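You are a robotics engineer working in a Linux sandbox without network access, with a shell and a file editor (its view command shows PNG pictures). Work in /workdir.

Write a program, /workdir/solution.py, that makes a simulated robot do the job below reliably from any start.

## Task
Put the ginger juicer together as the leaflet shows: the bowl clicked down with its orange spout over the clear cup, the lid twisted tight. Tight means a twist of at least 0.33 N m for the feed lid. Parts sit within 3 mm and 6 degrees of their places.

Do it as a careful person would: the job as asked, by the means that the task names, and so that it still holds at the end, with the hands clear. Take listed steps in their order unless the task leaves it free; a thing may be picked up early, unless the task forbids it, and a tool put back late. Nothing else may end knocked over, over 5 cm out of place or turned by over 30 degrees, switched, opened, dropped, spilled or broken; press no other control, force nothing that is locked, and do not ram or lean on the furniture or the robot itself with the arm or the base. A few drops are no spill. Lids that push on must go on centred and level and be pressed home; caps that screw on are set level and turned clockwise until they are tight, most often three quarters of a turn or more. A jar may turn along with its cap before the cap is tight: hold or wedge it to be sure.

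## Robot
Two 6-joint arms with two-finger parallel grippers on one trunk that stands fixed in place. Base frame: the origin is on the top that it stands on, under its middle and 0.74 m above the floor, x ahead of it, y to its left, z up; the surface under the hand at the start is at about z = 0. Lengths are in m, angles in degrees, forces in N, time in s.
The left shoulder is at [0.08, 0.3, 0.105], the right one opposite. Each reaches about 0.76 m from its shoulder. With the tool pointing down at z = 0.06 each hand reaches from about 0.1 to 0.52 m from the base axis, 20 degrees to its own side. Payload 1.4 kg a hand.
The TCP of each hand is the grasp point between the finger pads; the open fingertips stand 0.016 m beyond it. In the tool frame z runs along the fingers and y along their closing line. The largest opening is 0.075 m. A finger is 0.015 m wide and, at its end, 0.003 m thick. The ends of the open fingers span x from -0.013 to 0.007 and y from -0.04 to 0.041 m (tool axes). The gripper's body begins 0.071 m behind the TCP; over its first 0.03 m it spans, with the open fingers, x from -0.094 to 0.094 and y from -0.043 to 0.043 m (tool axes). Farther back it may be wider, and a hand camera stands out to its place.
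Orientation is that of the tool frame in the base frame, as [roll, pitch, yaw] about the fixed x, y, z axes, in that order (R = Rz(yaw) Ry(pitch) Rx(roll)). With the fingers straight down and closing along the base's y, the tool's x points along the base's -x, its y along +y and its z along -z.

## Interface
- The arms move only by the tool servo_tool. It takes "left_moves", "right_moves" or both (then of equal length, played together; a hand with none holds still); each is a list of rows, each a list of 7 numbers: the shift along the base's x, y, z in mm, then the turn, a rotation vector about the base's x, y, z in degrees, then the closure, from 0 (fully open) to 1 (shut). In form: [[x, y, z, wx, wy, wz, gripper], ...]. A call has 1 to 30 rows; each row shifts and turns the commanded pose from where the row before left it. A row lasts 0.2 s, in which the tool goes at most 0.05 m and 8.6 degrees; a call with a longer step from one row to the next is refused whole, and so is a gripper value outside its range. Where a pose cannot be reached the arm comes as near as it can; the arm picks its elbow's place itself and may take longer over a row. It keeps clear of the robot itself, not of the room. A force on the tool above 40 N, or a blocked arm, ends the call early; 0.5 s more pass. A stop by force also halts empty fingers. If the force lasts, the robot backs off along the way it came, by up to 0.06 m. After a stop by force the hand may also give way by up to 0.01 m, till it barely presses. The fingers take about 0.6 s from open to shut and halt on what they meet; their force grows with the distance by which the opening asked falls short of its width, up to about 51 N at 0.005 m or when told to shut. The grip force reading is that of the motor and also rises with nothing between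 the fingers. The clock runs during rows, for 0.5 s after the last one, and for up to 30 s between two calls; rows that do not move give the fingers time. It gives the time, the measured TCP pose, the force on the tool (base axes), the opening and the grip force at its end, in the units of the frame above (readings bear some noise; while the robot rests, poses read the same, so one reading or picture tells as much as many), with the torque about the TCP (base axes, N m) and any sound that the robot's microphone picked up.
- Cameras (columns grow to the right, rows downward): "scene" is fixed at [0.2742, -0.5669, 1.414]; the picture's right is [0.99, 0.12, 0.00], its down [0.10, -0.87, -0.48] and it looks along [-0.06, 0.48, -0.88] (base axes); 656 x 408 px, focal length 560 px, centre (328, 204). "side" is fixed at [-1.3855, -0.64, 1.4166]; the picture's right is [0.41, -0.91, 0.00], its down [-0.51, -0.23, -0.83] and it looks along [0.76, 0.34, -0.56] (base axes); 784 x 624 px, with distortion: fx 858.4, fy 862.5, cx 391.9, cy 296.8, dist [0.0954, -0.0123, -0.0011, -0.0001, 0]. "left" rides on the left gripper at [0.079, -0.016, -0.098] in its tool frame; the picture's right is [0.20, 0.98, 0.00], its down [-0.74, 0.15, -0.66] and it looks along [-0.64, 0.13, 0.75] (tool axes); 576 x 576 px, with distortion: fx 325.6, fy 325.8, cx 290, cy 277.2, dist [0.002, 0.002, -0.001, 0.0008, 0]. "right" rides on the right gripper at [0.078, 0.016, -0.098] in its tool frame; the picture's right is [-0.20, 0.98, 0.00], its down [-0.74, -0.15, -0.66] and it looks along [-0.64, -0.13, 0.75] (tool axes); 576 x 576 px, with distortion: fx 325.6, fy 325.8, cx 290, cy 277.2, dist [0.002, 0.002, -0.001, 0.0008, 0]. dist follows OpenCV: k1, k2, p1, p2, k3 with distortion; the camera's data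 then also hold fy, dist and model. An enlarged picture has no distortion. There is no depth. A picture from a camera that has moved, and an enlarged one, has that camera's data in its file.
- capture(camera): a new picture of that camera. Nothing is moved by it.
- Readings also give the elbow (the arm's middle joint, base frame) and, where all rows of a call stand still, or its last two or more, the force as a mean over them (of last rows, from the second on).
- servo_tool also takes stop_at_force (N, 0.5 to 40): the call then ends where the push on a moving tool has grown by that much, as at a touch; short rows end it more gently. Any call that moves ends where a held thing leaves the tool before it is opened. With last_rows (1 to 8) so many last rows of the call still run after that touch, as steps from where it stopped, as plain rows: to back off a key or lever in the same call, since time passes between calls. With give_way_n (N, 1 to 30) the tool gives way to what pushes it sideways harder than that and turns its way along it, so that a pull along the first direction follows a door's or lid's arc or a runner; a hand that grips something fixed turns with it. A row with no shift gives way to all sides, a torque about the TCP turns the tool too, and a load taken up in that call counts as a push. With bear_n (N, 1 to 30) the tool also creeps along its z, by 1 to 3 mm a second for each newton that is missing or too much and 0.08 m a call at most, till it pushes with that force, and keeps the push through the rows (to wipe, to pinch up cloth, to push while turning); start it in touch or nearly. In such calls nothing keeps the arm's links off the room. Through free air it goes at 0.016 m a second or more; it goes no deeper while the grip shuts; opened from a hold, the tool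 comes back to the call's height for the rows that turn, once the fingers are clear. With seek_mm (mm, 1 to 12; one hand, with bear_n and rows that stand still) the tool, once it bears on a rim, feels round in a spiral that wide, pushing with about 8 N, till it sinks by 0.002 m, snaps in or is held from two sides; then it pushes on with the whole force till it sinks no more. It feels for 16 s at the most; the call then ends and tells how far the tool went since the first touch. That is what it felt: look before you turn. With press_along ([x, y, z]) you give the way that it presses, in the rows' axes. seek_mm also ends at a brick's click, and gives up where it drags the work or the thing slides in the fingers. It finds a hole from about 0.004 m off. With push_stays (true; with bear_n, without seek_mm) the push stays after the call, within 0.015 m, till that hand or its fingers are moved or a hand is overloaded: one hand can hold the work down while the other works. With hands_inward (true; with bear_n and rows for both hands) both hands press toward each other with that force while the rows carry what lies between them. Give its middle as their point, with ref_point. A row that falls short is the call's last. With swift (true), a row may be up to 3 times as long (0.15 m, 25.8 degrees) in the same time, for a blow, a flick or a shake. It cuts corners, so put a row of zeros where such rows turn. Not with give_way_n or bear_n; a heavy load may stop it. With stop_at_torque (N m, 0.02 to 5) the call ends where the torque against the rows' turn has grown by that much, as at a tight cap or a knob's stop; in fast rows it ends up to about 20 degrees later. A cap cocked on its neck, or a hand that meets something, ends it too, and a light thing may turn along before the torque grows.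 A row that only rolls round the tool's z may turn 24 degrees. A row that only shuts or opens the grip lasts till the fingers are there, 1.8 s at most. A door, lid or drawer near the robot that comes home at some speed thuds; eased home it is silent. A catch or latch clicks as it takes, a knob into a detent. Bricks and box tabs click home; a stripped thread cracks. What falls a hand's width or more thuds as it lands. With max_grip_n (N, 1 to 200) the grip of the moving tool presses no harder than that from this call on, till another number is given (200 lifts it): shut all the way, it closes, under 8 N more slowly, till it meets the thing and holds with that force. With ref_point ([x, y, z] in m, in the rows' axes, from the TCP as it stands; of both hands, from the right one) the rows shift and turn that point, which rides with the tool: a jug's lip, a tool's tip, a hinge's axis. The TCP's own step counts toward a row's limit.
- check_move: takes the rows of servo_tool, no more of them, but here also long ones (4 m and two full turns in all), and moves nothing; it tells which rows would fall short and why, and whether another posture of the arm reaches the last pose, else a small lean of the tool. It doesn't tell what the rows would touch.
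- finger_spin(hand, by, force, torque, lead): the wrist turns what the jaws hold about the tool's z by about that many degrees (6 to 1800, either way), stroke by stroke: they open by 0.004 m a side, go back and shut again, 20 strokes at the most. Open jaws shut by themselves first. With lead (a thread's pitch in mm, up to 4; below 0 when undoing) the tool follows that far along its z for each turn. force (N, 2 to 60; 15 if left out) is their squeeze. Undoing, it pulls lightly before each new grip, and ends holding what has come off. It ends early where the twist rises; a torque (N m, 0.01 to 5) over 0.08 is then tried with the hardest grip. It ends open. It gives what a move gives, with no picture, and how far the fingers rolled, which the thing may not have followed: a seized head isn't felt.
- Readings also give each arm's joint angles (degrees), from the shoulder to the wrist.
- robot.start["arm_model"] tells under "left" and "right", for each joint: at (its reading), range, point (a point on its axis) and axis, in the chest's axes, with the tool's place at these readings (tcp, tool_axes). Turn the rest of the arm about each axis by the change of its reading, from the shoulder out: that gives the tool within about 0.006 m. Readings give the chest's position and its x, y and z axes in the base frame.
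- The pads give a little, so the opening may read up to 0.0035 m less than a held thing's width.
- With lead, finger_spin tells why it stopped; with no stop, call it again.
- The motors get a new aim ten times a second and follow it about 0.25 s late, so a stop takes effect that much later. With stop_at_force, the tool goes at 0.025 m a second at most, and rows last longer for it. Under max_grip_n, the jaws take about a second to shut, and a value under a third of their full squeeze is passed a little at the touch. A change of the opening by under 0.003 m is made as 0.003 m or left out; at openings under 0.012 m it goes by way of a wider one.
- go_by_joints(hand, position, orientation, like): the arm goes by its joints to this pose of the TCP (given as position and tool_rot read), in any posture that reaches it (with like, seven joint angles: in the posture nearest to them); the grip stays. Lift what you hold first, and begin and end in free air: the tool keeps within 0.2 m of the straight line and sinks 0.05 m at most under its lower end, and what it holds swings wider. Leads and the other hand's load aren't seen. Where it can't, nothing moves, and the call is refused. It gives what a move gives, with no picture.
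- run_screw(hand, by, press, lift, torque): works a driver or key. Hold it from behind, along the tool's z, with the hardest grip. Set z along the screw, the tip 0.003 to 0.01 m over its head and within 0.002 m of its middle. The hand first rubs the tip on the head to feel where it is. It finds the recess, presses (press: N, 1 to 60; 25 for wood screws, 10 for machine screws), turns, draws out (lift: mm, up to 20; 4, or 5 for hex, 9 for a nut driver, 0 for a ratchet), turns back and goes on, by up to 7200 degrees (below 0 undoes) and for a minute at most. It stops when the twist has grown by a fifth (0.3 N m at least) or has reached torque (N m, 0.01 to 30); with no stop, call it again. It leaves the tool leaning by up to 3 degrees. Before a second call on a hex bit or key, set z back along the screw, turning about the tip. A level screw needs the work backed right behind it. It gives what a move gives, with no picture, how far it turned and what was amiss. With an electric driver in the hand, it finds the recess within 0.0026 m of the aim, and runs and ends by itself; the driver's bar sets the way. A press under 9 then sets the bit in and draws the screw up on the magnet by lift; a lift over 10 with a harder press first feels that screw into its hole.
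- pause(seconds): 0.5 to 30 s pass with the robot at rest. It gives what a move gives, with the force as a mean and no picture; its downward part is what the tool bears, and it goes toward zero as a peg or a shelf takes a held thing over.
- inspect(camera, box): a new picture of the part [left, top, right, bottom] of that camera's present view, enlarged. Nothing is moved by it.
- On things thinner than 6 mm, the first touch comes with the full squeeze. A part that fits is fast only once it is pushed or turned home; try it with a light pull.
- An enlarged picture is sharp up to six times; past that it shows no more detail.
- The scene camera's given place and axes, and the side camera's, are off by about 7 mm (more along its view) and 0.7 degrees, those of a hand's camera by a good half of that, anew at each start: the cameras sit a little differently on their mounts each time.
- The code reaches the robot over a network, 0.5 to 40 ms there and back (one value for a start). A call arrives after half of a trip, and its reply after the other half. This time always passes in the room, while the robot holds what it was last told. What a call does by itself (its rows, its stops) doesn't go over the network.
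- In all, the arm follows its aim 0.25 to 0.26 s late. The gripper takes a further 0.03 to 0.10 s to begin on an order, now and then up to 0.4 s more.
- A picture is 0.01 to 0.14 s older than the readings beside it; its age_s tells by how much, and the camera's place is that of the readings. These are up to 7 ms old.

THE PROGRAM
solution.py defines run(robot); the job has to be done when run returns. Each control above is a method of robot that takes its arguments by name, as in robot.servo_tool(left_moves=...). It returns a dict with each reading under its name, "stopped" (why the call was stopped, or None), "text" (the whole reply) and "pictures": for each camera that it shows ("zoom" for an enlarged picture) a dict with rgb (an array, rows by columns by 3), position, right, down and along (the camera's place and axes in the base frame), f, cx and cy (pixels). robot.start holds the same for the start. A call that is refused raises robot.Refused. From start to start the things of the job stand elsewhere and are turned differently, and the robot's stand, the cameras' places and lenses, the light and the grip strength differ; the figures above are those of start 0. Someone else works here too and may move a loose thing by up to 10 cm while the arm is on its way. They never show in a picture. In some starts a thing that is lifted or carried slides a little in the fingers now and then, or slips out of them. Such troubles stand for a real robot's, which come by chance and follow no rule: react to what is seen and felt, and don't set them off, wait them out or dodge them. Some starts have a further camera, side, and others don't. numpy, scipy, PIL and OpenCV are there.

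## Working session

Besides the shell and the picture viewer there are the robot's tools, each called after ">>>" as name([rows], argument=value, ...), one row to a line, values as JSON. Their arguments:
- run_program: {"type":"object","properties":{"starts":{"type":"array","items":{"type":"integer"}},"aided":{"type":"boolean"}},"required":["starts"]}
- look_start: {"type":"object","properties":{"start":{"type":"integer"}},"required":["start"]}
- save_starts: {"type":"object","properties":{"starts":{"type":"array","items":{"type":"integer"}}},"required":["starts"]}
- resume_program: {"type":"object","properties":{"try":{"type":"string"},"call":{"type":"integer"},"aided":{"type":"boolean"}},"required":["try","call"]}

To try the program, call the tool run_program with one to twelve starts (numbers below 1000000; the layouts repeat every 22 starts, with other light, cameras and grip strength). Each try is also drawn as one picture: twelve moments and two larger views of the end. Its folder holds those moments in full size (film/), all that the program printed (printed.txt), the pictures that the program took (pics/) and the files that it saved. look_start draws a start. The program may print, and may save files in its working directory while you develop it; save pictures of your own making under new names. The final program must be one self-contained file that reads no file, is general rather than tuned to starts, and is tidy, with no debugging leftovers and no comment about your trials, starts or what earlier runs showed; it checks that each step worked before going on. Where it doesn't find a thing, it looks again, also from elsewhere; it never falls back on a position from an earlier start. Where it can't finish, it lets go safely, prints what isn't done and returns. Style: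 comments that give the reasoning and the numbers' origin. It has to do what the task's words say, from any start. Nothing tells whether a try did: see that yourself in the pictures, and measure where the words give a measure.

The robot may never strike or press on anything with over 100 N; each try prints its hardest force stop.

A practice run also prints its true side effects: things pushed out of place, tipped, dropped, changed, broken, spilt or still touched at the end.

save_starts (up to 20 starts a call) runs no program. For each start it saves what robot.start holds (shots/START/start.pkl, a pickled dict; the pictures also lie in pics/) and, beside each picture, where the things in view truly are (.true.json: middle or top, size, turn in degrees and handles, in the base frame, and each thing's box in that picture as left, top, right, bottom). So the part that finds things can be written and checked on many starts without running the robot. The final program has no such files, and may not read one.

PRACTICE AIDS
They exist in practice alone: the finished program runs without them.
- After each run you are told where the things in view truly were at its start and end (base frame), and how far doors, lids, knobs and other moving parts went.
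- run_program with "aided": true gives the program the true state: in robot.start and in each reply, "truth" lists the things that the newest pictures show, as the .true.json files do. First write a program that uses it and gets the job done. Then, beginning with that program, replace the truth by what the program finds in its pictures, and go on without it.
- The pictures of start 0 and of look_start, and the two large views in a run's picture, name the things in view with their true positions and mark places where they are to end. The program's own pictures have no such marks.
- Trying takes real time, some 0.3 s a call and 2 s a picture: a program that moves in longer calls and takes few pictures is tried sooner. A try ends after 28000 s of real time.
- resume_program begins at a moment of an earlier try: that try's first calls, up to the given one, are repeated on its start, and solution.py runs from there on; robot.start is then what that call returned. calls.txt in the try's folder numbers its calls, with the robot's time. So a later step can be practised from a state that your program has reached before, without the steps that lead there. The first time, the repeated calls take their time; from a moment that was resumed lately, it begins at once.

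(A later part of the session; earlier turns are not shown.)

```bash
cd /workdir/src; cat p4_arm.py
```

```text
# ---------------------------------------------------------------------------------------------
# An arm: where it truly is, and how to make its soft joints go somewhere
# ---------------------------------------------------------------------------------------------

# Each joint is a spring from its reading to its command. The rates (N m/rad) come from pressing
# on the table; SLACK is how far friction lets a joint trail its command.
STIFFNESS = np.array([80, 80, 80, 10, 10, 10])
SLACK = np.array([0.33, 0.70, 0.80, 0.85, 0.62, 0.52]) * DEG
# The arm model's unknowns and their usual sizes: six joint zeros, the gripper's seat, the foot's seat.
ERROR_SIZES = np.r_[np.array([1.5, 1.5, 1.5, 3, 3, 3]) * DEG, spread(4, 0.5), spread(8, 1.0)]


class Arm:
    def __init__(self, robot, name):
        self.robot, self.name, self.side = robot, name, 1 if name == "left" else -1
        self.errors = np.zeros(len(ERROR_SIZES))
        self.mount = camera_mount(self.side)
        self.read(robot.start)
        self.window = View(robot.start["pictures"][name], self)  # tells what the fingers leave of the camera's view
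        self.window.blank_out(FULL_WIDTH, np.zeros((0, 4)))
        self.command = self.q.copy()
        self.closure, self.grip_force = 0.0, 200
        self.held, self.grip = None, None  # the name of the part in the hand, its frame in the tool's
        self.heard = ""
        self.lead = np.array([-SLACK, SLACK])  # command less reading while a joint runs down or up

    def read(self, reply):
        # The tool's pose is given with finer figures than the joints are.
        R = Rotation.from_euler("xyz", reply[self.name + "_tool_rot"], degrees=True).as_matrix()
        self.q = posture_for(self.side, frame(R, reply[self.name + "_position"]))
        self.width = reply[self.name + "_width"]
        self.force, self.moment = np.array(reply[self.name + "_wrist_force"]), np.array(reply[self.name + "_moment"])

    def seats(self):
        at_foot = frame(p=foot(self.side))
        return at_foot @ twist(self.errors[12:]) @ inverse(at_foot), twist(self.errors[6:12])

    def links(self, q):
        under, beyond = self.seats()
        *arm, tool = (under @ T for T in link_frames(self.side, q + self.errors[:6]))
        return *arm, tool @ beyond

    def tool(self, q=None):
        return self.links(self.q if q is None else q)[-1]

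    def camera(self, q=None):
        return self.tool(q) @ self.mount

    def load(self):
        """The frame of the held part."""
        return self.tool() @ self.grip

    def posture(self, tool):
        """The readings at which the tool truly is at this frame."""
        under, beyond = self.seats()
        return posture_for(self.side, inverse(under) @ tool @ inverse(beyond)) - self.errors[:6]

    def balls(self, q, hand):
        """The centres and radii of the links' balls, then of the given ones of the hand."""
        groups = (*LINK_BALLS, hand)
        centres = np.concatenate([carry(T, balls[:, :3]) for T, balls in zip(self.links(q), groups)], -2)
        return centres, np.concatenate([balls[:, 3] for balls in groups])

    def hand(self, width=None, held=None, grip=None):
        """The balls of the gripper and of what it holds: as they are, unless told otherwise."""
        if width is None:
            width, held, grip = self.width, self.held, self.grip
        balls = hand_balls(self.side, width)
        if held:
            load = part_balls(held)
            balls = np.vstack([balls, np.c_[carry(grip, load[:, :3]), load[:, 3]]])
        return balls

    def bend(self, q, force, point):
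        """How far the commands must lie beyond q for the hand to push with force at point (tool frame)."""
        moved = carry(self.tool(q[..., None, :] + 1e-4 * np.eye(7, 6)), point[None])[..., 0, :]
        return (moved[..., :6, :] - moved[..., 6:, :]) @ force / 1e-4 / STIFFNESS

    def play(self, commands, rest=0, pace=1.0):
        """Runs through commanded postures, then stands for `rest` rows of 0.2 s."""
        path = [self.command]
        for goal in commands:
            probe = link_frames(self.side, np.linspace(path[-1], goal, 11))[-1]
            rate = 10 * untwist(inverse(probe[:-1]) @ probe[1:])
            # 30 mm and 6 degrees a row are two thirds of what is allowed.
            count = max(length(rate[:, :3]).max() / (30 * MM), length(rate[:, 3:]).max() / (6 * DEG)) / pace
            path += list(np.linspace(path[-1], goal, int(count) + 2)[1:])
        path = np.array(path + [path[-1]] * rest)
        T = link_frames(self.side, path)[-1]
        turns = Rotation.from_matrix(T[1:, :3, :3] @ np.swapaxes(T[:-1, :3, :3], 1, 2)).as_rotvec()
        rows = np.c_[np.diff(T[:, :3, 3], axis=0) / MM, turns / DEG, np.full(len(turns), self.closure)]
        for first in range(0, len(rows), 30):
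            reply = self.robot.servo_tool(**{self.name + "_moves": rows[first:first + 30].tolist()},
                                          max_grip_n=self.grip_force)
            self.read(reply)
            self.heard += "".join(line for line in reply["text"].splitlines() if line.startswith("heard"))
            self.command = path[min(first + 30, len(rows))]
            if reply["stopped"] or "out of reach" in reply["text"]:
                self.take_stock(reply)
                raise Trouble(f"the {self.name} arm was stopped: {reply['stopped'] or 'out of reach'}")
        return reply

    def take_stock(self, reply):
        """Rows count from the commanded pose, which no reading tells; this sets it to the present one."""
        self.command = self.q.copy()
        try:
            self.read(self.robot.go_by_joints(hand=self.name, position=reply[self.name + "_position"],
                                              orientation=reply[self.name + "_tool_rot"],
                                              like=reply[self.name + "_joint angles"]))
        except self.robot.Refused:
            pass  # after a stop the command lies near the present pose anyway

    def glide(self, postures, push=0.0, learn=True, rest=4):
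        """Follows postures closely by commanding each joint ahead by its friction and its load.

        push (N) is a further downward force at the held part's axis, or at the fingertips.
        """
        path = np.vstack([self.q, postures])
        steps = np.diff(path, axis=0)
        # A joint with next to nothing to do is left stuck in the middle of its slack.
        way = np.sign(steps) * (abs(path[-1] - path[0]) + abs(steps) > 0.12 * DEG)
        lead = np.where(way == 0, self.lead.mean(0), np.where(way > 0, self.lead[1], self.lead[0]))
        point = self.grip[:3, 3] if self.held else np.array([0, 0, FINGER[0, 0]])
        weight = PARTS[self.held].weight if self.held else 0.0
        lead = lead + self.bend(path[1:], (weight - push) * UP, point)
        # The first row only takes up the slack, so that all joints set off together.
        reply = self.play(np.vstack([path[0] + lead[0], path[1:] + lead]), rest)
        if learn:
            # A joint stops 0.2 degrees to either side by chance, so only part of a miss is learnt.
            miss = np.clip(path[-1] - self.q, -0.7 * DEG, 0.7 * DEG) * (abs(path[-1] - path[0]) > 0.4 * DEG)
            self.lead += miss * np.where([way[-1] < 0, way[-1] > 0], 0.35, 0.15)
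        return reply

    def line(self, goal, step=8 * MM):
        """Postures along the straight way to a tool frame."""
        start = self.tool()
        way = untwist(inverse(start) @ goal)
        count = int(max(length(way[:3]) / step, length(way[3:]) / (3 * DEG))) + 1
        postures = self.posture(start @ twist(np.outer(np.arange(1, count + 1) / count, way)))
        if (joint_room(postures) < -2 * DEG).any():
            raise NoWay(f"the {self.name} arm cannot go straight to {goal[:3, 3].round(3)}")
        return postures

    def over(self, tool, height):
        """The posture straight over a tool frame: at this height, or as near to it as the joints allow."""
        postures = self.posture(raised(tool, np.linspace(1, 0, 21) * height))
        return postures[np.minimum(joint_room(postures), 3 * DEG).argmax()]

    def carry_to(self, pose, **options):
        self.glide(self.line(pose @ inverse(self.grip)), **options)

    def holds(self):
        """Whether the opening is still that of the held part; the pads give by up to 3.5 mm."""
        expected = PARTS[self.held].width * MM
        return max(expected - 3.5 * MM, 1.2 * MM) < self.width < expected + 4 * MM

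    def open_to(self, width):
        self.closure = float(np.clip(1 - width / FULL_WIDTH, 0, 1))
        self.play([], rest=6)

    def shut(self, force):
        self.closure, self.grip_force = 1.0, force
        self.play([], rest=9)


# ---------------------------------------------------------------------------------------------
# Keeping clear
# ---------------------------------------------------------------------------------------------

# The robot's own stand: each arm's foot, the camera mast, and all behind it, where the mast leans.
STAND = np.array([(60, 300, 0, 48, 0, 130), (60, -300, 0, 48, 0, 130), (0, 0, 0, 52, 0, 90),
                  (-20, 0, 0, 45, 0, 300), (-290, 0, 0, 260, 0, 900)]) * MM
# What stands over 0.6 m from the base is not surveyed; a press of 0.16 m may be among it.
NEIGHBOURS = np.array([(0, 0, 600, 2000, 0, 170)]) * MM
# The loose things are at most 0.10 m tall. Travel stays above that, so that it does not matter
# if someone has moved one; only straight ways up and down go lower.
DECK = 0.10
TRAVEL_MARGIN = 15 * MM
PARKED = np.array([-50, 5, 75, 60, 90, 0]) * DEG  # high and swung outward, clear of the other arm's work


class Room:
    """What one arm has to keep clear of."""

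    def __init__(self, arm, other, poses, floor=0.0):
        self.arm, self.floor, self.leaflet = arm, floor, poses.get("leaflet")
        self.tubes = self.bulk_of(poses)
        self.pits = np.zeros((0, 2))  # places around which the floor is lowered to the table
        self.others = np.zeros((0, 3)), np.zeros(0)
        if other:
            self.add(other, other.q, other.hand())

    @staticmethod
    def bulk_of(poses):
        groups = [(BULK[name], T) for name, T in poses.items() if name in BULK]
        if "base" in poses:
            groups.append((NEIGHBOURS, poses["base"]))
        return np.vstack([STAND] + [np.c_[carry(T, tubes[:, :3] * [1, 1, 0])[:, :2], tubes[:, 2:4], tubes[:, 4:] + T[2, 3]]
                                    for tubes, T in groups])

    def add(self, other, q, hand):
        """Adds the other arm in a posture; its small balls are thinned out and grown to match."""
        centres, radii = other.balls(q, hand)
        _, kept = np.unique(np.c_[np.round(centres / (25 * MM)), radii], axis=0, return_index=True)
        self.others = (np.vstack([self.others[0], centres[kept]]),
                       np.r_[self.others[1], np.maximum(radii[kept], 12 * MM)])

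    @staticmethod
    def distance(points, tubes):
        across = np.hypot(points[..., None, 0] - tubes[:, 0], points[..., None, 1] - tubes[:, 1])
        across = np.maximum(across - tubes[:, 3], np.where(tubes[:, 2] > 0, tubes[:, 2] - across, -1))
        along = np.maximum(points[..., None, 2] - tubes[:, 5], tubes[:, 4] - points[..., None, 2])
        outside = np.hypot(np.maximum(across, 0), np.maximum(along, 0))
        return (outside + np.minimum(np.maximum(across, along), 0)).min(-1)

    def distance_to_leaflet(self, points):
        """The leaflet is a tent. Until it is found, all that is far out and as low counts as one."""
        height = LEAFLET_SLOPE * MM * np.cos(LEAFLET_LEAN)
        if self.leaflet is None:
            return np.maximum(0.48 - points[..., 0], points[..., 2] - height)
        x, y, z = np.moveaxis(carry(inverse(self.leaflet), points), -1, 0)
        beside = np.minimum(abs(y) - LEAFLET_WIDTH * MM / 2, 0.47 - abs(y))  # the next one in the row may follow
        return np.maximum(np.maximum(z * np.sin(LEAFLET_LEAN) - x * np.cos(LEAFLET_LEAN), z - height), beside)

    @staticmethod
    def distance_to_balls(points, centres, radii):
        squares = ((points ** 2).sum(-1)[..., None] + (centres ** 2).sum(-1)[..., None, :]
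                   - 2 * points @ np.swapaxes(centres, -1, -2))
        return (np.sqrt(np.maximum(squares, 0)) - radii).min(-1, initial=1.0)

    def clearance(self, postures, hand):
        """The least gap in each of the postures; negative where it is out of the joints' range."""
        gaps = np.full(len(postures), -1.0)
        valid = np.flatnonzero(joint_room(postures) > -2 * DEG)
        upper = len(LINK_BALLS[0])
        for chunk in np.array_split(valid, len(valid) // 100 + 1):
            centres, radii = self.arm.balls(postures[chunk], hand)
            # The robot's own guard stops an arm up to 35 mm short of the other one.
            gap = np.minimum(self.distance_to_balls(centres, *self.others) - 35 * MM, self.distance_to_leaflet(centres))
            # The upper arm stands on its foot and cannot come down onto anything.
            rest = centres[:, upper:]
            in_pit = (length(rest[..., None, :2] - self.pits) < 0.13).any(-1)
            height = rest[..., 2] - np.where(in_pit, 0, self.floor)
            gap[:, upper:] = np.minimum(gap[:, upper:], np.minimum(self.distance(rest, self.tubes), height))
            own = self.distance_to_balls(centres[:, -len(hand):], centres[:, :upper + 1], radii[:upper + 1])
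            gap[:, -len(hand):] = np.minimum(gap[:, -len(hand):], own)
            gaps[chunk] = (gap - radii).min(-1)
        return gaps

    def route(self, goal, rng):
        """Waypoints from the arm's posture to goal: two random trees that grow toward each other."""
        arm, hand = self.arm, self.arm.hand()
        ends = np.array([arm.q, goal])
        # An end under the floor lies at a spot that has just been looked at.
        low = carry(arm.tool(ends), hand[:, :3])[..., 2].min(1) < self.floor + TRAVEL_MARGIN
        self.pits = arm.tool(ends)[low, :2, 3]
        margin = min(TRAVEL_MARGIN, self.clearance(ends, hand).min() - 2 * MM)

        def farthest(start, end):
            """The last posture before anything is in the way, and whether that is the end."""
            way = np.linspace(start, end, int(abs(end - start).max() / (1.5 * DEG)) + 2)
            good = self.clearance(way, hand) > margin
            if arm.held:
                good &= lean(arm.tool(way) @ arm.grip) < 25 * DEG
            return (end, True) if good.all() else (way[max(good.argmin() - 3, 0)], False)

        trees = [[[ends[0]]], [[ends[1]]]]  # each node is kept as the whole way from its root
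        target = goal
        for count in range(300):
            near = [min(tree, key=lambda way: length(way[-1] - target)) for tree in trees]
            reached = [farthest(way[-1], target) for way in near]
            if all(done for _, done in reached):
                way = near[0] + [target] + near[1][::-1]
                waypoints, at = [], 0
                while at < len(way) - 1:
                    at = next(k for k in range(len(way) - 1, at, -1) if k == at + 1 or farthest(way[at], way[k])[1])
                    waypoints.append(way[at])
                return np.array(waypoints)
            for tree, way, (q, _) in zip(trees, near, reached):
                tree.append(way + [q])
            target = self.random_posture(ends, hand, min(0.3 + count / 60, 2.0), margin, rng)
        raise NoWay(f"no free way for the {arm.name} arm")

    def random_posture(self, ends, hand, boldness, margin, rng):
        arm = self.arm
        q = ends[0] + rng.random((30, 1)) * (ends[1] - ends[0]) + rng.normal(size=(30, 6)) * 20 * DEG * boldness
        if arm.held:
            part = arm.tool(q) @ arm.grip
            q = arm.posture(frame(spin(2, heading(part)), part[:, :3, 3]) @ inverse(arm.grip))
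        q = q[(joint_room(q) > 3 * DEG) & (self.clearance(q, hand) > margin)]
        return q[0] if len(q) else ends[1]
```

```bash
cd /workdir/src; cat p5_scene.py p6_plan.py
```

```text
# ---------------------------------------------------------------------------------------------
# Finding the things
# ---------------------------------------------------------------------------------------------

TABLE = np.array([(0.0, -0.55), (0.58, 0.55)])  # the part of the top that the hands reach
LEAFLET_AREA = np.array([(0.44, -0.3), (0.64, 0.4)])
ON_TABLE = spread((10, 10, 0.3), (0, 0, 0))     # how a round thing on the table may differ from a guess


def loose_spread(name, shift, tilt):
    """How far a part may be from a guess (mm, degrees). Only the bowl shows which way it is turned."""
    return spread(shift, (tilt, tilt, 3 * (name == "bowl")))


def on_axis(pose, poses):
    """Those things that are stacked with one at this pose."""
    return {name: T for name, T in poses.items() if name in BULK and length((T - pose)[:2, 3]) < 20 * MM}


def candidates(views, name, area, count, heights=(0,), yaws=(0,), blur=3 * MM, free=None):
    """The likeliest upright poses of a thing within an area of the table; free tells possible places."""
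    # Within a tile of 0.1 m the thing's outline hardly changes, so it is worked out once a tile.
    moves = frame(p=grid(*[np.arange(-0.05, 0.05, 1.6 * blur)] * 2, heights))
    tiles = np.ceil((area[1] - area[0]) / 0.1 - 1e-6).astype(int)
    found, scores = [], []
    for i, j, yaw in grid(*(np.arange(n) - (n - 1) / 2 for n in tiles), yaws):
        tile = frame(p=[*(area.mean(0) + 0.1 * np.array([i, j])), 0])
        rotation = frame(spin(2, yaw))
        score = scan(views, name, {name: tile @ rotation}, inverse(rotation) @ moves @ rotation, blur)
        if free:
            score *= free((tile @ moves)[:, :3, 3])
        best = np.argsort(-score)[:60]
        found.append(tile @ moves[best] @ rotation)
        scores.append(score[best])
    found, scores, kept = np.concatenate(found), np.concatenate(scores), []
    while len(kept) < count and scores.max() > 0:
        kept.append(found[scores.argmax()])
        scores[length(found[:, :2, 3] - kept[-1][:2, 3]) < 20 * MM] = 0
    return kept


def around(point, reach):
    return np.array([point[:2] - reach, point[:2] + reach])


def facing_orange(views, pose, spots):
    """The pose or its half turn, whichever puts the spots (own frame) on orange; None if that is unclear."""
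    shares = []
    for T in (pose, turned(pose, np.pi)):
        red, _, blue = np.vstack([view.colours(carry(T, spots)) for view in views]).T
        shares.append(np.mean(red > 1.5 * blue + 0.1) if len(red) else 0.0)
    return turned(pose, np.pi * np.argmax(shares)) if abs(shares[0] - shares[1]) > 0.2 else None


def room_for(name, places, poses):
    """The gap between a part set down at these places and what else stands on the table."""
    tubes = Room.bulk_of(poses)
    tubes[:, 2] *= tubes[:, 2] > 0.1  # nothing is to stand within a hollow thing
    return Room.distance(places + 10 * MM * UP, tubes) - BULK[name][:, 3].max()


def find(views, name, known, area):
    """Seeks a thing that stands upright in the area, clear of the known ones; its pose or None."""
    def free(places):
        return name == "leaflet" or room_for(name, places, known) > -12 * MM

    shape = "round of the bowl" if name == "bowl" else name
    yaws, loose = ((np.arange(-8, 9, 2) * DEG, spread((15, 15, 1), (0, 0, 3))) if name == "leaflet" else ([0], ON_TABLE))
    blanked = [view.leaving_out(on_axis(known["base"], known)) for view in views]
    fits = [fit(views, {**known, shape: pose}, {shape: loose}, camera_spread=spread(1.5, 0.3))
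            for pose in candidates(blanked, shape, area, 5, yaws=yaws, free=free)]
    # In well seen things the support is 0.32 or more if they are true, 0.24 at most if they are false.
    fits = [result for result in fits if result.support[shape] > 0.29 and result.seen[shape] > 1.3
            and free(result.poses[shape][:3, 3])]
    if not fits:
        return None
    pose = max(fits, key=lambda result: result.support[shape] * min(result.seen[shape], 3)).poses[shape]
    if name != "bowl":
        return pose
    pose = max(turned(pose, np.arange(0, 180, 3) * DEG),
               key=lambda T: scan(blanked, "spouts", {"spouts": T}, np.eye(4)[None], 2 * MM)[0])
    pose = fit(views, {**known, name: pose}, {name: loose_spread(name, 2, 0)}).poses[name]
    return facing_orange(views, pose, grid(np.arange(66, 96, 4), [0], [10]) * MM)


def sight_base(view, area):
    """The base's frame in the camera's, with its information matrix, from one picture; or None.

    The camera may be off by 6 degrees, so the base may seem to float and to lean. First its round
    motor is sought, then its turn and lean about the collar.
    """
    collar = frame(p=(0, 0, 0.12))
    leans = collar @ twist(np.c_[np.zeros((75, 3)), grid(*[np.arange(-6, 7, 3)] * 2, [-3, 0, 3]) * DEG]) @ inverse(collar)

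    def refined(pose):
        return fit([view], {"base": pose}, {"base": spread(30, 6)}, reach=8 * MM, camera_spread=spread(0, 0))

    def merit(result):
        return result.support["base"] * min(result.seen["base"], 0.6)

    fits = []
    for motor in candidates([view], "motor", area, 3, heights=np.arange(-30, 31, 15) * MM, blur=3 * MM):
        poses = turned(motor, np.arange(0, 180, 9) * DEG)
        scores = np.array([scan([view], "base", {"base": pose}, leans, 4 * MM) for pose in poses])
        k, m = np.unravel_index(scores.argmax(), scores.shape)
        fits.append(refined(poses[k] @ leans[m]))
    if not fits:
        return None
    # A fit can catch on the wrong one of two close rims; nudging it shakes it loose.
    for nudge in np.vstack([np.eye(6)[2:5], -np.eye(6)[2:5]]) * spread(12, 4):
        fits.append(refined(max(fits, key=merit).poses["base"] @ collar @ twist(nudge) @ inverse(collar)))
    best = max(fits, key=merit)
    if best.support["base"] < 0.52 or best.seen["base"] < 0.5:  # true fits reach 0.57, false ones 0.5
        return None
    return inverse(view.camera) @ best.poses["base"], best.information["base"]


def calibrate(arms, sightings):
    """Fits the arms' errors and the base's place to all sightings; returns the base and the misfits.

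    The base looks the same after half a turn, so each sighting is taken the nearer way round.
    """
    first = standing(sightings[0][0].camera @ sightings[0][1])
    terms = []
    for view, relative, information in sightings:
        half = frame(spin(2, np.pi * (abs(wrap(heading(view.camera @ relative) - heading(first))) > np.pi / 2)))
        covariance = np.linalg.inv(information) + np.diag(spread(1.0, 0.15) ** 2)
        terms.append((view, inverse(relative), half, np.linalg.inv(np.linalg.cholesky(covariance))))

    def misfits(x):
        for arm, errors in zip(arms, x[3:].reshape(2, -1)):
            arm.errors = errors * ERROR_SIZES
        base = first @ frame(spin(2, x[2] * DEG), (x[0] * MM, x[1] * MM, 0))
        return base, np.array([whiten @ untwist(back @ inverse(view.camera) @ base @ half)
                               for view, back, half, whiten in terms])

    def residuals(x):
        misfit = misfits(x)[1]
        # A false sighting must not drag the rest along.
        return np.r_[(misfit / (1 + length(misfit)[:, None] ** 2 / 25) ** 0.25).ravel(), x[:3] / 1000, x[3:]]

    start = np.r_[0, 0, 0, np.concatenate([arm.errors / ERROR_SIZES for arm in arms])]
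    base, misfit = misfits(least_squares(residuals, start, max_nfev=25).x)
    return base, length(misfit)


# ---------------------------------------------------------------------------------------------
# Choosing an arm and a grip
# ---------------------------------------------------------------------------------------------

# The wrist cannot point the fingers straight down above z = 0.15, so nearly all grips are tilted.
TILTS = np.arange(0, 71, 5) * DEG
TURNS = np.arange(0, 360, 10) * DEG
FINGERTIP = np.array([FINGER[0, 2], 0, FINGER[0, 0]])  # the corner that is lowest in a tilted grip


def grips_for(part):
    """The part's frame in the tool's, for each tilt and side (rows) and each way round (columns).

    From one column to the next the hand goes clockwise round the part.
    """
    tilt, side = grid(TILTS, (-1, 1) if part.wall else (0,)).T
    R = tool_axes(0, tilt)
    # The pads' middle lies 2 mm beyond the fingertip's corner.
    tools = frame(R, np.c_[-2 + 0 * side, side * part.wall, part.tips + 0 * side] * MM - R @ FINGERTIP)
    return turned(inverse(tools)[:, None], TURNS)


def place_of(name, base):
    x, z = PARTS[name].seat
    return base @ frame(p=(x * MM, 0, z * MM))


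def apart_from(name, poses):
    return {other: T for other, T in poses.items() if other != name}


def headroom(part, pose, poses):
    """How far the hand has to rise from this pose, with the part or without, to be clear of all under it."""
    under = [T[2, 3] + height_of(name) for name, T in on_axis(pose, apart_from(part.name, poses)).items()]
    return max(max([DECK, *under]) - pose[2, 3], height_of(part.name) - part.tips * MM) + TRAVEL_MARGIN + 3 * MM


def rate_grips(arm, other, part, pose, grips, poses):
    """From 0 to 1: how freely the arm can hold the part at this pose and lift it. Below 0 it cannot."""
    poses = {**poses, part.name: pose}
    shape, tools = grips.shape[:-2], (pose @ inverse(grips)).reshape(-1, 4, 4)
    heights = np.array([0, 0.4, 1]) * headroom(part, pose, poses)
    postures = arm.posture(raised(tools[:, None], heights))
    merit = np.minimum(joint_room(postures) / (20 * DEG) - 0.1, 1.0)
    # On the table the first part of the way up will do at a pinch; from there a free way is sought.
    least = np.array([-1, -1, 0.2 if pose[2, 3] < 5 * MM else -1])
    hand = hand_balls(arm.side, part.opening * MM)
    # By their design the fingertips fit between the part and what it sits in.
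    apart = {thing: T for thing, T in poses.items() if thing not in on_axis(pose, poses)}
    for things, balls in ((apart, hand), (poses, hand[hand[:, 2] < -20 * MM])):
        good = np.flatnonzero(np.maximum(merit, least).min(1) > 0)
        gaps = Room(arm, other, things).clearance(postures[good].reshape(-1, 6), balls).reshape(-1, len(heights))
        merit[good] = np.minimum(merit[good], (gaps - 5 * MM) / (15 * MM))
    return np.maximum(merit, least).min(1).reshape(shape)


def rate_both(arms, part, pose, poses):
    """The merits of all grips at a pose: by arm, row and column."""
    return np.array([rate_grips(arm, other, part, pose, grips_for(part), poses) for arm, other in (arms, arms[::-1])])


def within(merit, columns):
    """The least merit over that many columns to either side."""
    return np.min([np.roll(merit, k, -1) for k in range(-columns, columns + 1)], axis=0)


def carrying(part, taking, setting):
    """The merits of the grips for a carry, from those at its two ends."""
    if part.name != "bowl":  # all the others may end any way round
        setting = setting.max(-1, keepdims=True)
    # Of equally free grips the one is best that is least tilted and has the most to spare at both ends.
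    merit = np.minimum(taking, setting)
    return merit + (merit > 0) * merit * (0.2 * (taking + setting) + 0.3 * np.cos(np.pi - lean(grips_for(part))))


def best_grip(arms, part, merit):
    k, row, column = np.unravel_index(merit.argmax(), merit.shape)
    return arms[k], grips_for(part)[row, column]


def free_places(name, poses):
    """Spots on the table near the juicer where a part could stand with room for the fingers, the roomiest first."""
    places = grid(np.arange(0.12, 0.46, 0.02), poses["base"][1, 3] + np.arange(-0.34, 0.35, 0.02), [0])
    gaps = room_for(name, places, apart_from(name, poses))
    kept = []
    while gaps.max() > (50 if name == "bowl" else 20) * MM:  # the bowl's spouts stand out by 42 mm
        kept.append(places[gaps.argmax()])
        gaps[length(places - kept[-1]) < 0.06] = 0
    return frame(p=np.reshape(kept, (-1, 3)))


def plan(arms, part, poses):
    """The arm, the grip and the stopover (or None) for getting a part to its place.

    Where no grip serves both ends, the part is set down on the way and taken anew.
    """
    taking = rate_both(arms, part, poses[part.name], poses)
    setting = rate_both(arms, part, place_of(part.name, poses["base"]), poses)
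    setting = within(setting, part.swing)
    best, stopover = carrying(part, taking, setting), None
    needed = best.max() + 0.2  # a stopover has to be worth its while
    for place in free_places(part.name, poses) if best.max() < 0.3 else ():
        between = rate_both(arms, part, place, poses)
        for k in range(len(TURNS) if part.name == "bowl" else 1):
            first = carrying(part, taking, np.roll(between, k, -1))
            merit = min(first.max(), carrying(part, np.roll(between, k, -1), setting).max())
            if merit > needed:
                best, stopover, needed = first, turned(place, TURNS[k]), merit
        if needed > 0.8:
            break
    if best.max() <= 0:
        raise NoWay(f"no grip is free for the {part.name}")
    return *best_grip(arms, part, best), stopover
```

```bash
cd /workdir/src; cat p7_cell.py p8_job.py
```

```text
# ---------------------------------------------------------------------------------------------
# The two arms at work
# ---------------------------------------------------------------------------------------------

class Cell:
    def __init__(self, robot):
        self.robot = robot
        self.arms = [Arm(robot, "left"), Arm(robot, "right")]
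        self.poses = {}
        self.rng = np.random.default_rng(0)

    def other(self, arm):
        return self.arms[arm is self.arms[0]]

    def room(self, arm, floor=None, without=()):
        """Until the base is found, the arms stay above its height."""
        if floor is None:
            floor = DECK if "base" in self.poses else height_of("base") + 10 * MM
        poses = {name: T for name, T in self.poses.items() if name != arm.held and name not in without}
        return Room(arm, self.other(arm), poses, floor)

    def travel(self, arm, goal):
        """Goes to a posture by a free way, and creeps the last degrees so as to get there exactly."""
        waypoints = np.vstack([arm.q, self.room(arm).route(goal, self.rng)])
        last = waypoints[-1] - waypoints[-2]
        waypoints[-1] -= last * min(1.0, 2 * DEG / max(abs(last).max(), 1e-6))
        arm.play(waypoints[1:], pace=0.7 if arm.held else 1.0)
        arm.glide([goal], learn=False)
        if abs(arm.q - goal).max() > 5 * DEG:
            raise Trouble(f"the {arm.name} arm did not get where it was sent")

    def park(self, arm):
        if abs(arm.q - PARKED).max() > 5 * DEG:
            self.travel(arm, PARKED)

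    def picture(self, arm, point=None, radius=None):
        """The hand camera's whole view, or an enlargement of a ball of this radius about a point."""
        if point is None:
            picture = self.robot.capture(camera=arm.name)["pictures"][arm.name]
        else:
            local = carry(inverse(arm.camera()), point[None])[0]
            size = arm.window.free.shape[0]
            half = np.clip(arm.window.focal[0] * radius * length(local) / local[2] ** 2, size / 8, size / 2)
            middle = np.clip(arm.window.project(local), half, size - half)
            box = np.r_[middle - half, middle + half].astype(int).tolist()
            picture = self.robot.inspect(camera=arm.name, box=box)["pictures"]["zoom"]
        view, other = View(picture, arm), self.other(arm)
        own = np.column_stack(arm.balls(arm.q, np.zeros((0, 4))))[:len(LINK_BALLS[0])]
        view.blank_out(arm.width, np.vstack([own, np.column_stack(other.balls(other.q, other.hand(other.width)))]))
        return view

    def viewpoints(self, arm, target, distances, elevations):
        """Postures in which the camera has the target in the part of its picture above the fingers."""
        steps = np.arange(0, 360, 15) * DEG
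        azimuth, elevation, distance, roll = grid(steps, np.multiply(elevations, DEG), distances, steps).T
        R = spin(2, azimuth) @ spin(1, np.pi / 2 + elevation) @ spin(2, roll)
        cameras = frame(R @ spin(0, -24 * DEG), target - distance[:, None] * R[:, :, 2])
        postures = arm.posture(cameras @ inverse(arm.mount))
        return postures[joint_room(postures) > 8 * DEG]

    def in_sight(self, arm, postures, points):
        """For each posture, which of the points are in the picture and not behind the fingers."""
        local = carry(inverse(arm.camera(postures)), points)
        return arm.window.shows(arm.window.project(local)) & (local[..., 2] > 0.05)

    def go_to_best(self, arm, postures, merit, room=None):
        """Goes to the free posture of the highest merit, a long way there counting against it."""
        order = np.argsort(length(postures - arm.q) / (360 * DEG) - merit)[:1500]
        free = order[(room or self.room(arm)).clearance(postures[order], arm.hand()) > TRAVEL_MARGIN + 10 * MM]
        for k in free[:60:15]:
            try:
                return self.travel(arm, postures[k])
            except NoWay:
                pass
        raise NoWay(f"no place for the {arm.name} camera to look from")

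    def look_over(self, arm, views, target=None, area=TABLE):
        """One more picture of the table, unlike the earlier ones and of what they missed."""
        cells, covered = self.coverage(views, area)
        if target is None:
            targets = self.rng.choice(cells, 6, p=0.3 ** covered / (0.3 ** covered).sum())
        else:
            targets = [target + 0.06 * UP]
        postures = np.vstack([self.viewpoints(arm, t, (0.3, 0.38, 0.46), (30, 42, 54, 66, 78)) for t in targets])
        far = length(arm.camera(postures)[:, None, :3, 3] - cells)
        gain = (self.in_sight(arm, postures, cells) * (far < 0.65)) @ 0.4 ** covered
        novelty = np.min([np.full(len(postures), 70 * DEG)] + [length(postures - view.q) for view in views
                                                              if view.arm is arm], axis=0)
        self.go_to_best(arm, postures, gain / max(gain.max(initial=0), 1) + novelty / (50 * DEG))
        views.append(self.picture(arm))
        return views[-1]

    def coverage(self, views, area):
        """Points over the table, and in how many of the views each shows well."""
        cells = grid(*(np.arange(low + 0.03, high, 0.05) for low, high in area.T), [0.04])
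        cells = cells[Room.distance(cells, STAND) > 30 * MM]
        if "base" in self.poses:
            cells = cells[length(cells - self.poses["base"][:3, 3]) > 0.1]
        covered = np.zeros(len(cells))
        for view in views:
            local = carry(inverse(view.camera), cells)
            shown = view.shows(view.project(local)) & (length(local) < 0.65)
            if "base" in self.poses:
                near = carry(inverse(self.poses["base"]), np.vstack([cells, view.camera[:3, 3]]))
                shown &= ~MOTOR.hides(near[:-1], near[-1])
            covered += shown
        return cells, covered

    def survey(self):
        """Lifts the hands, learns the arms' errors from the base and looks over the whole table."""
        views, sightings = [], []
        for arm in self.arms:
            # The hands start low. They can only rise if the fingers swing outward as they go.
            start = arm.tool()[:3, 3]
            arm.take_stock(self.robot.start)
            arm.play(arm.line(frame(tool_axes(0, 25 * DEG), (start[0] - 0.04, start[1], 0.25))))
        for arm in self.arms:
            self.park(self.other(arm))
            own = []
            for y in np.array([0.05, 0.2, -0.15, 0.0, 0.35, -0.3]) * arm.side:
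                target = self.poses["base"][:3, 3] if "base" in self.poses else np.array([0.3, y, 0])
                own.append(self.look_over(arm, views, target))
                arm.mount = find_mount([arm.window] + own, FULL_WIDTH)
                sighting = sight_base(own[-1], around(target, 0.1) if "base" in self.poses else TABLE)
                if sighting:
                    sightings.append((own[-1], *sighting))
                    self.poses["base"], _ = calibrate(self.arms, sightings)
                    break
            else:
                raise Trouble("the base is not to be seen")
            for _ in range(6):
                target = self.poses["base"][:3, 3]
                view = self.look_over(arm, views, target)
                sighting = sight_base(view, around(target, 0.05))
                if sighting:
                    sightings.append((view, *sighting))
                    self.poses["base"], _ = calibrate(self.arms, sightings)
            for _ in range(3):
                self.look_over(arm, views)
        # The base's own frame has the orange ring on its +x side.
        ring = np.array([RING_OFFSET, 0, 16 * MM]) + 30 * MM * spin(2, TURNS)[:, :, 0]
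        self.poses["base"] = facing_orange(views, self.poses["base"], ring)
        if self.poses["base"] is None:
            raise Trouble("the base's orange ring is not to be seen")
        # Bold things come first, since what is found cannot be mistaken for a later one.
        for name in ("leaflet", "lid", "cage", "strainer", "pulp cup", "bowl", "pusher", "auger", "juice cup"):
            self.seek(name, views, LEAFLET_AREA if name == "leaflet" else TABLE)

    def seek(self, name, views, area):
        """Finds a thing in the views; takes more of them, with either arm and ever wider, until it shows."""
        self.poses.pop(name, None)
        near, far = sorted(self.arms, key=lambda arm: length(foot(arm.side)[:2] - area.mean(0)))
        for attempt, arm in enumerate((near, near, far, near, far, near, far, None)):
            pose = find(views, name, self.poses, area) if len(views) > 1 else None
            if pose is not None:
                self.poses[name] = pose
                return
            if arm is None:
                raise Trouble(f"the {name} is not to be seen")
            if attempt == 3 and name in PARTS:
                area = TABLE
            self.park(self.other(arm))
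            for _ in range(3):
                self.look_over(arm, views, area=area)


# ---------------------------------------------------------------------------------------------
# Taking and setting down
# ---------------------------------------------------------------------------------------------

# How a part may have slid between the pads: in their plane, and turning about their closing line.
SLIDES = twist(grid(np.arange(-12, 13, 3) * MM, [0], np.arange(-6, 19, 3) * MM, [0], np.arange(-24, 25, 3) * DEG, [0]))
LEAST_SUPPORT = 0.2  # with less of its outline borne out, a part is not where it is thought to be


class Handling(Cell):
    def __init__(self, robot):
        super().__init__(robot)
        self.mounted = []
        self.lost = {}  # where each part was that has slipped from the fingers

    def on_table(self):
        return [name for name in PARTS if name in self.poses and name not in self.mounted]

    def settle(self):
        """A picture is up to 0.14 s older than its readings, so the arms must be at rest for it."""
        reply = self.robot.pause(seconds=0.5)
        for arm in self.arms:
            arm.read(reply)

    def face(self, arm, points, wish, room=None):
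        """Brings the camera to where it sees the most of these points; wish rates the postures further."""
        if arm.closure:
            arm.open_to(FULL_WIDTH)
        postures = self.viewpoints(arm, points.mean(0), (0.22, 0.28, 0.35), (15, 25, 35, 50, 65))
        merit = 2 * self.in_sight(arm, postures, points).mean(1) + wish(postures)
        best = np.argsort(-merit)[:1500]
        eyes = arm.camera(postures[best])[:, None, None, :3, 3]
        # Lines of sight start 60 mm out from the points, clear of the thing that these lie on.
        rays = points[::4, None] + np.arange(0.06, 0.2, 0.025)[:, None] * unit(eyes - points[::4, None])
        room = room or self.room(arm)
        hidden = np.array([(np.minimum(room.distance(ray, room.tubes), room.distance_to_balls(ray, *room.others)) < 0)
                           .any(1).mean() for ray in rays])
        self.go_to_best(arm, postures[best], merit[best] - 2 * hidden, room)

    def look_again(self, arm, name, near):
        """Whether the part and its neighbours still stand where they did. Seeks those that do not."""
        self.face(arm, carry(self.poses[name], part_balls(name)[:, :3]),
                  lambda postures: -length(postures - near) / (200 * DEG))
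        self.settle()
        view = self.picture(arm)
        result = fit([view], self.poses, {other: loose_spread(other, 4, 0.3) for other in self.on_table()},
                     reach=6 * MM, camera_spread=spread(2, 0.4))
        gone = [other for other in self.on_table() if result.support[other] < LEAST_SUPPORT
                and (other == name or result.seen[other] > 0.6)]
        before = {other: self.poses.pop(other) for other in gone}
        for other, pose in before.items():
            self.seek(other, [view], around(pose[:3, 3], 0.14))
        if name not in gone:
            self.poses[name] = standing(result.poses[name])
        return all(length((self.poses[other] - pose)[:3, 3]) < 8 * MM for other, pose in before.items())

    def post_observer(self, arm, part, target, tools):
        """Brings the other camera beside the target, clear of the arm's way down to these tool frames."""
        observer = self.other(arm)
        room = self.room(observer, without=[part.name])
        for posture in arm.posture(tools):
            room.add(arm, posture, arm.hand())
        mouth = raised(target, part.gates[0][0] * MM)
        ring = BULK[part.name][:, 3].max() * spin(2, TURNS[::3])[:, :, 0]
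        points = np.vstack([carry(mouth, ring + z * UP) for z in (-0.04, 0, 0.04)])
        own = unit((arm.camera() - target)[:2, 3])

        def wish(postures):
            # Best is close by, a little from above, and square to the other camera's line of sight.
            way = (observer.camera(postures) - mouth)[:, :3, 3]
            return -0.5 * abs(unit(way[:, :2]) @ own) - abs(unit(way)[:, 2] - 0.35) - 2 * length(way)

        self.face(observer, points, wish, room)

    def measure(self, views, name, guesses):
        """Fits a part from each guess and keeps the best. With two cameras, the juicer serves as the gauge."""
        gauges = [other for other in ("base", "bowl", "cage", "lid") if other != name and other in ("base", *self.mounted)]
        options = dict(anchors=gauges) if len(views) > 1 else dict(camera_spread=spread(0, 0))
        fits = [fit(views, {**self.poses, name: guess}, {name: loose_spread(name, 3, 2)}, **options) for guess in guesses]
        best = max(fits, key=lambda result: result.support[name])
        return best.poses[name], best.support[name]

    def pictures(self, arm, focus=None):
        """The arm's own view and, given a point, the other camera's enlarged view of that."""
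        self.settle()
        return [self.picture(arm)] + ([] if focus is None else [self.picture(self.other(arm), focus, 0.11)])

    def watch(self, arm, focus=None):
        """Measures where the held part is, and so how it sits in the hand."""
        name, views = arm.held, self.pictures(arm, focus)
        if not arm.holds():
            raise Trouble(f"the {name} has slipped from the fingers")
        moves = inverse(arm.grip) @ np.vstack([np.eye(4)[None], SLIDES]) @ arm.grip
        scores = scan(views[:1], name, {name: arm.load()}, moves, 2 * MM)
        guesses = [arm.load()] + [arm.load() @ moves[scores.argmax()]] * int(scores.max() > 1.15 * scores[0])
        pose, support = self.measure(views, name, guesses)
        if support < LEAST_SUPPORT:
            raise Trouble(f"the {name} is not to be made out in the hand")
        self.poses[name], arm.grip = pose, inverse(arm.tool()) @ pose

    def reach(self, arm, part, grip, short=0.0):
        """Brings the open fingers down round a part, or so much short of that; returns where the part is."""
        tool = self.poses[part.name] @ inverse(grip)
        arm.open_to(part.opening * MM)
        self.travel(arm, arm.over(tool, headroom(part, self.poses[part.name], self.poses)))
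        # With the fingertips 12 mm over the part, the camera gives its place in the hand's own terms.
        arm.glide(arm.line(raised(tool, height_of(part.name) - (part.tips - 12) * MM)))
        pose, support = self.measure(self.pictures(arm), part.name, [self.poses[part.name]])
        if support < LEAST_SUPPORT:
            raise Trouble(f"the {part.name} is no longer where it was")
        goal = raised(pose @ inverse(grip), short)
        arm.glide(arm.line(goal))
        if (arm.tool() - goal)[2, 3] > 6 * MM:
            raise Trouble(f"the fingers came down on the {part.name}")
        return pose

    def grasp(self, arm, part, pose):
        arm.held, arm.grip = part.name, inverse(arm.tool()) @ pose
        arm.shut(part.force)
        if not arm.holds():
            raise Trouble(f"the fingers missed the {part.name}: they are {arm.width / MM:.0f} mm apart")

    def release(self, arm):
        """Takes the strain off the joints first, or the hand would spring aside with the part."""
        arm.glide([arm.q], learn=False)
        name, arm.held = arm.held, None
        arm.open_to(PARTS[name].opening * MM)

    def withdraw(self, arm):
        """Rises straight up until the hand is clear, or as far as the joints allow."""
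        postures = arm.line(arm.tool(arm.over(arm.tool(), 0.16)), step=5 * MM)
        gaps = self.room(arm).clearance(np.vstack([arm.q, postures]), arm.hand())
        count = np.minimum(gaps, TRAVEL_MARGIN + 2 * MM).argmax()
        if count:
            arm.glide(postures[:count], learn=False)

    def take(self, arm, part, grip):
        """Picks a part off the table. False if it, or a neighbour, turned out to be elsewhere."""
        lift = headroom(part, self.poses[part.name], self.poses)
        if not self.look_again(arm, part.name, arm.over(self.poses[part.name] @ inverse(grip), lift)):
            return False
        self.grasp(arm, part, self.reach(arm, part, grip))
        arm.glide(arm.line(arm.tool(arm.over(arm.tool(), lift))))
        self.watch(arm)
        return True

    def rate_place(self, arm, part, place):
        """How freely the held part can be set down at a place, turned by each of TURNS."""
        return rate_grips(arm, self.other(arm), part, place, turned(arm.grip, -TURNS), self.poses)

    def bring(self, arm, part, target, any_way_round):
        """Carries the held part over the target; returns that, turned as suits the arm where this is free."""
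        merit = within(self.rate_place(arm, part, target), part.swing)
        best = (2 * merit + within(merit, 1)).argmax() if any_way_round else 0
        if merit[best] < -0.1:
            raise NoWay(f"the {part.name} cannot be set down as it lies in the hand")
        target = turned(target, TURNS[best])
        self.travel(arm, arm.over(target @ inverse(arm.grip), headroom(part, target, self.poses)))
        return target

    def put_down(self, arm, part, place, any_way_round=True):
        place = self.bring(arm, part, place, any_way_round)
        self.watch(arm)
        arm.carry_to(raised(place, 15 * MM))
        # Far from the base the table's height is known to 2 mm; the soft joints take up the rest.
        arm.carry_to(raised(place, -1 * MM), learn=False)
        self.poses[part.name] = standing(arm.load())
        self.release(arm)
        self.withdraw(arm)
```

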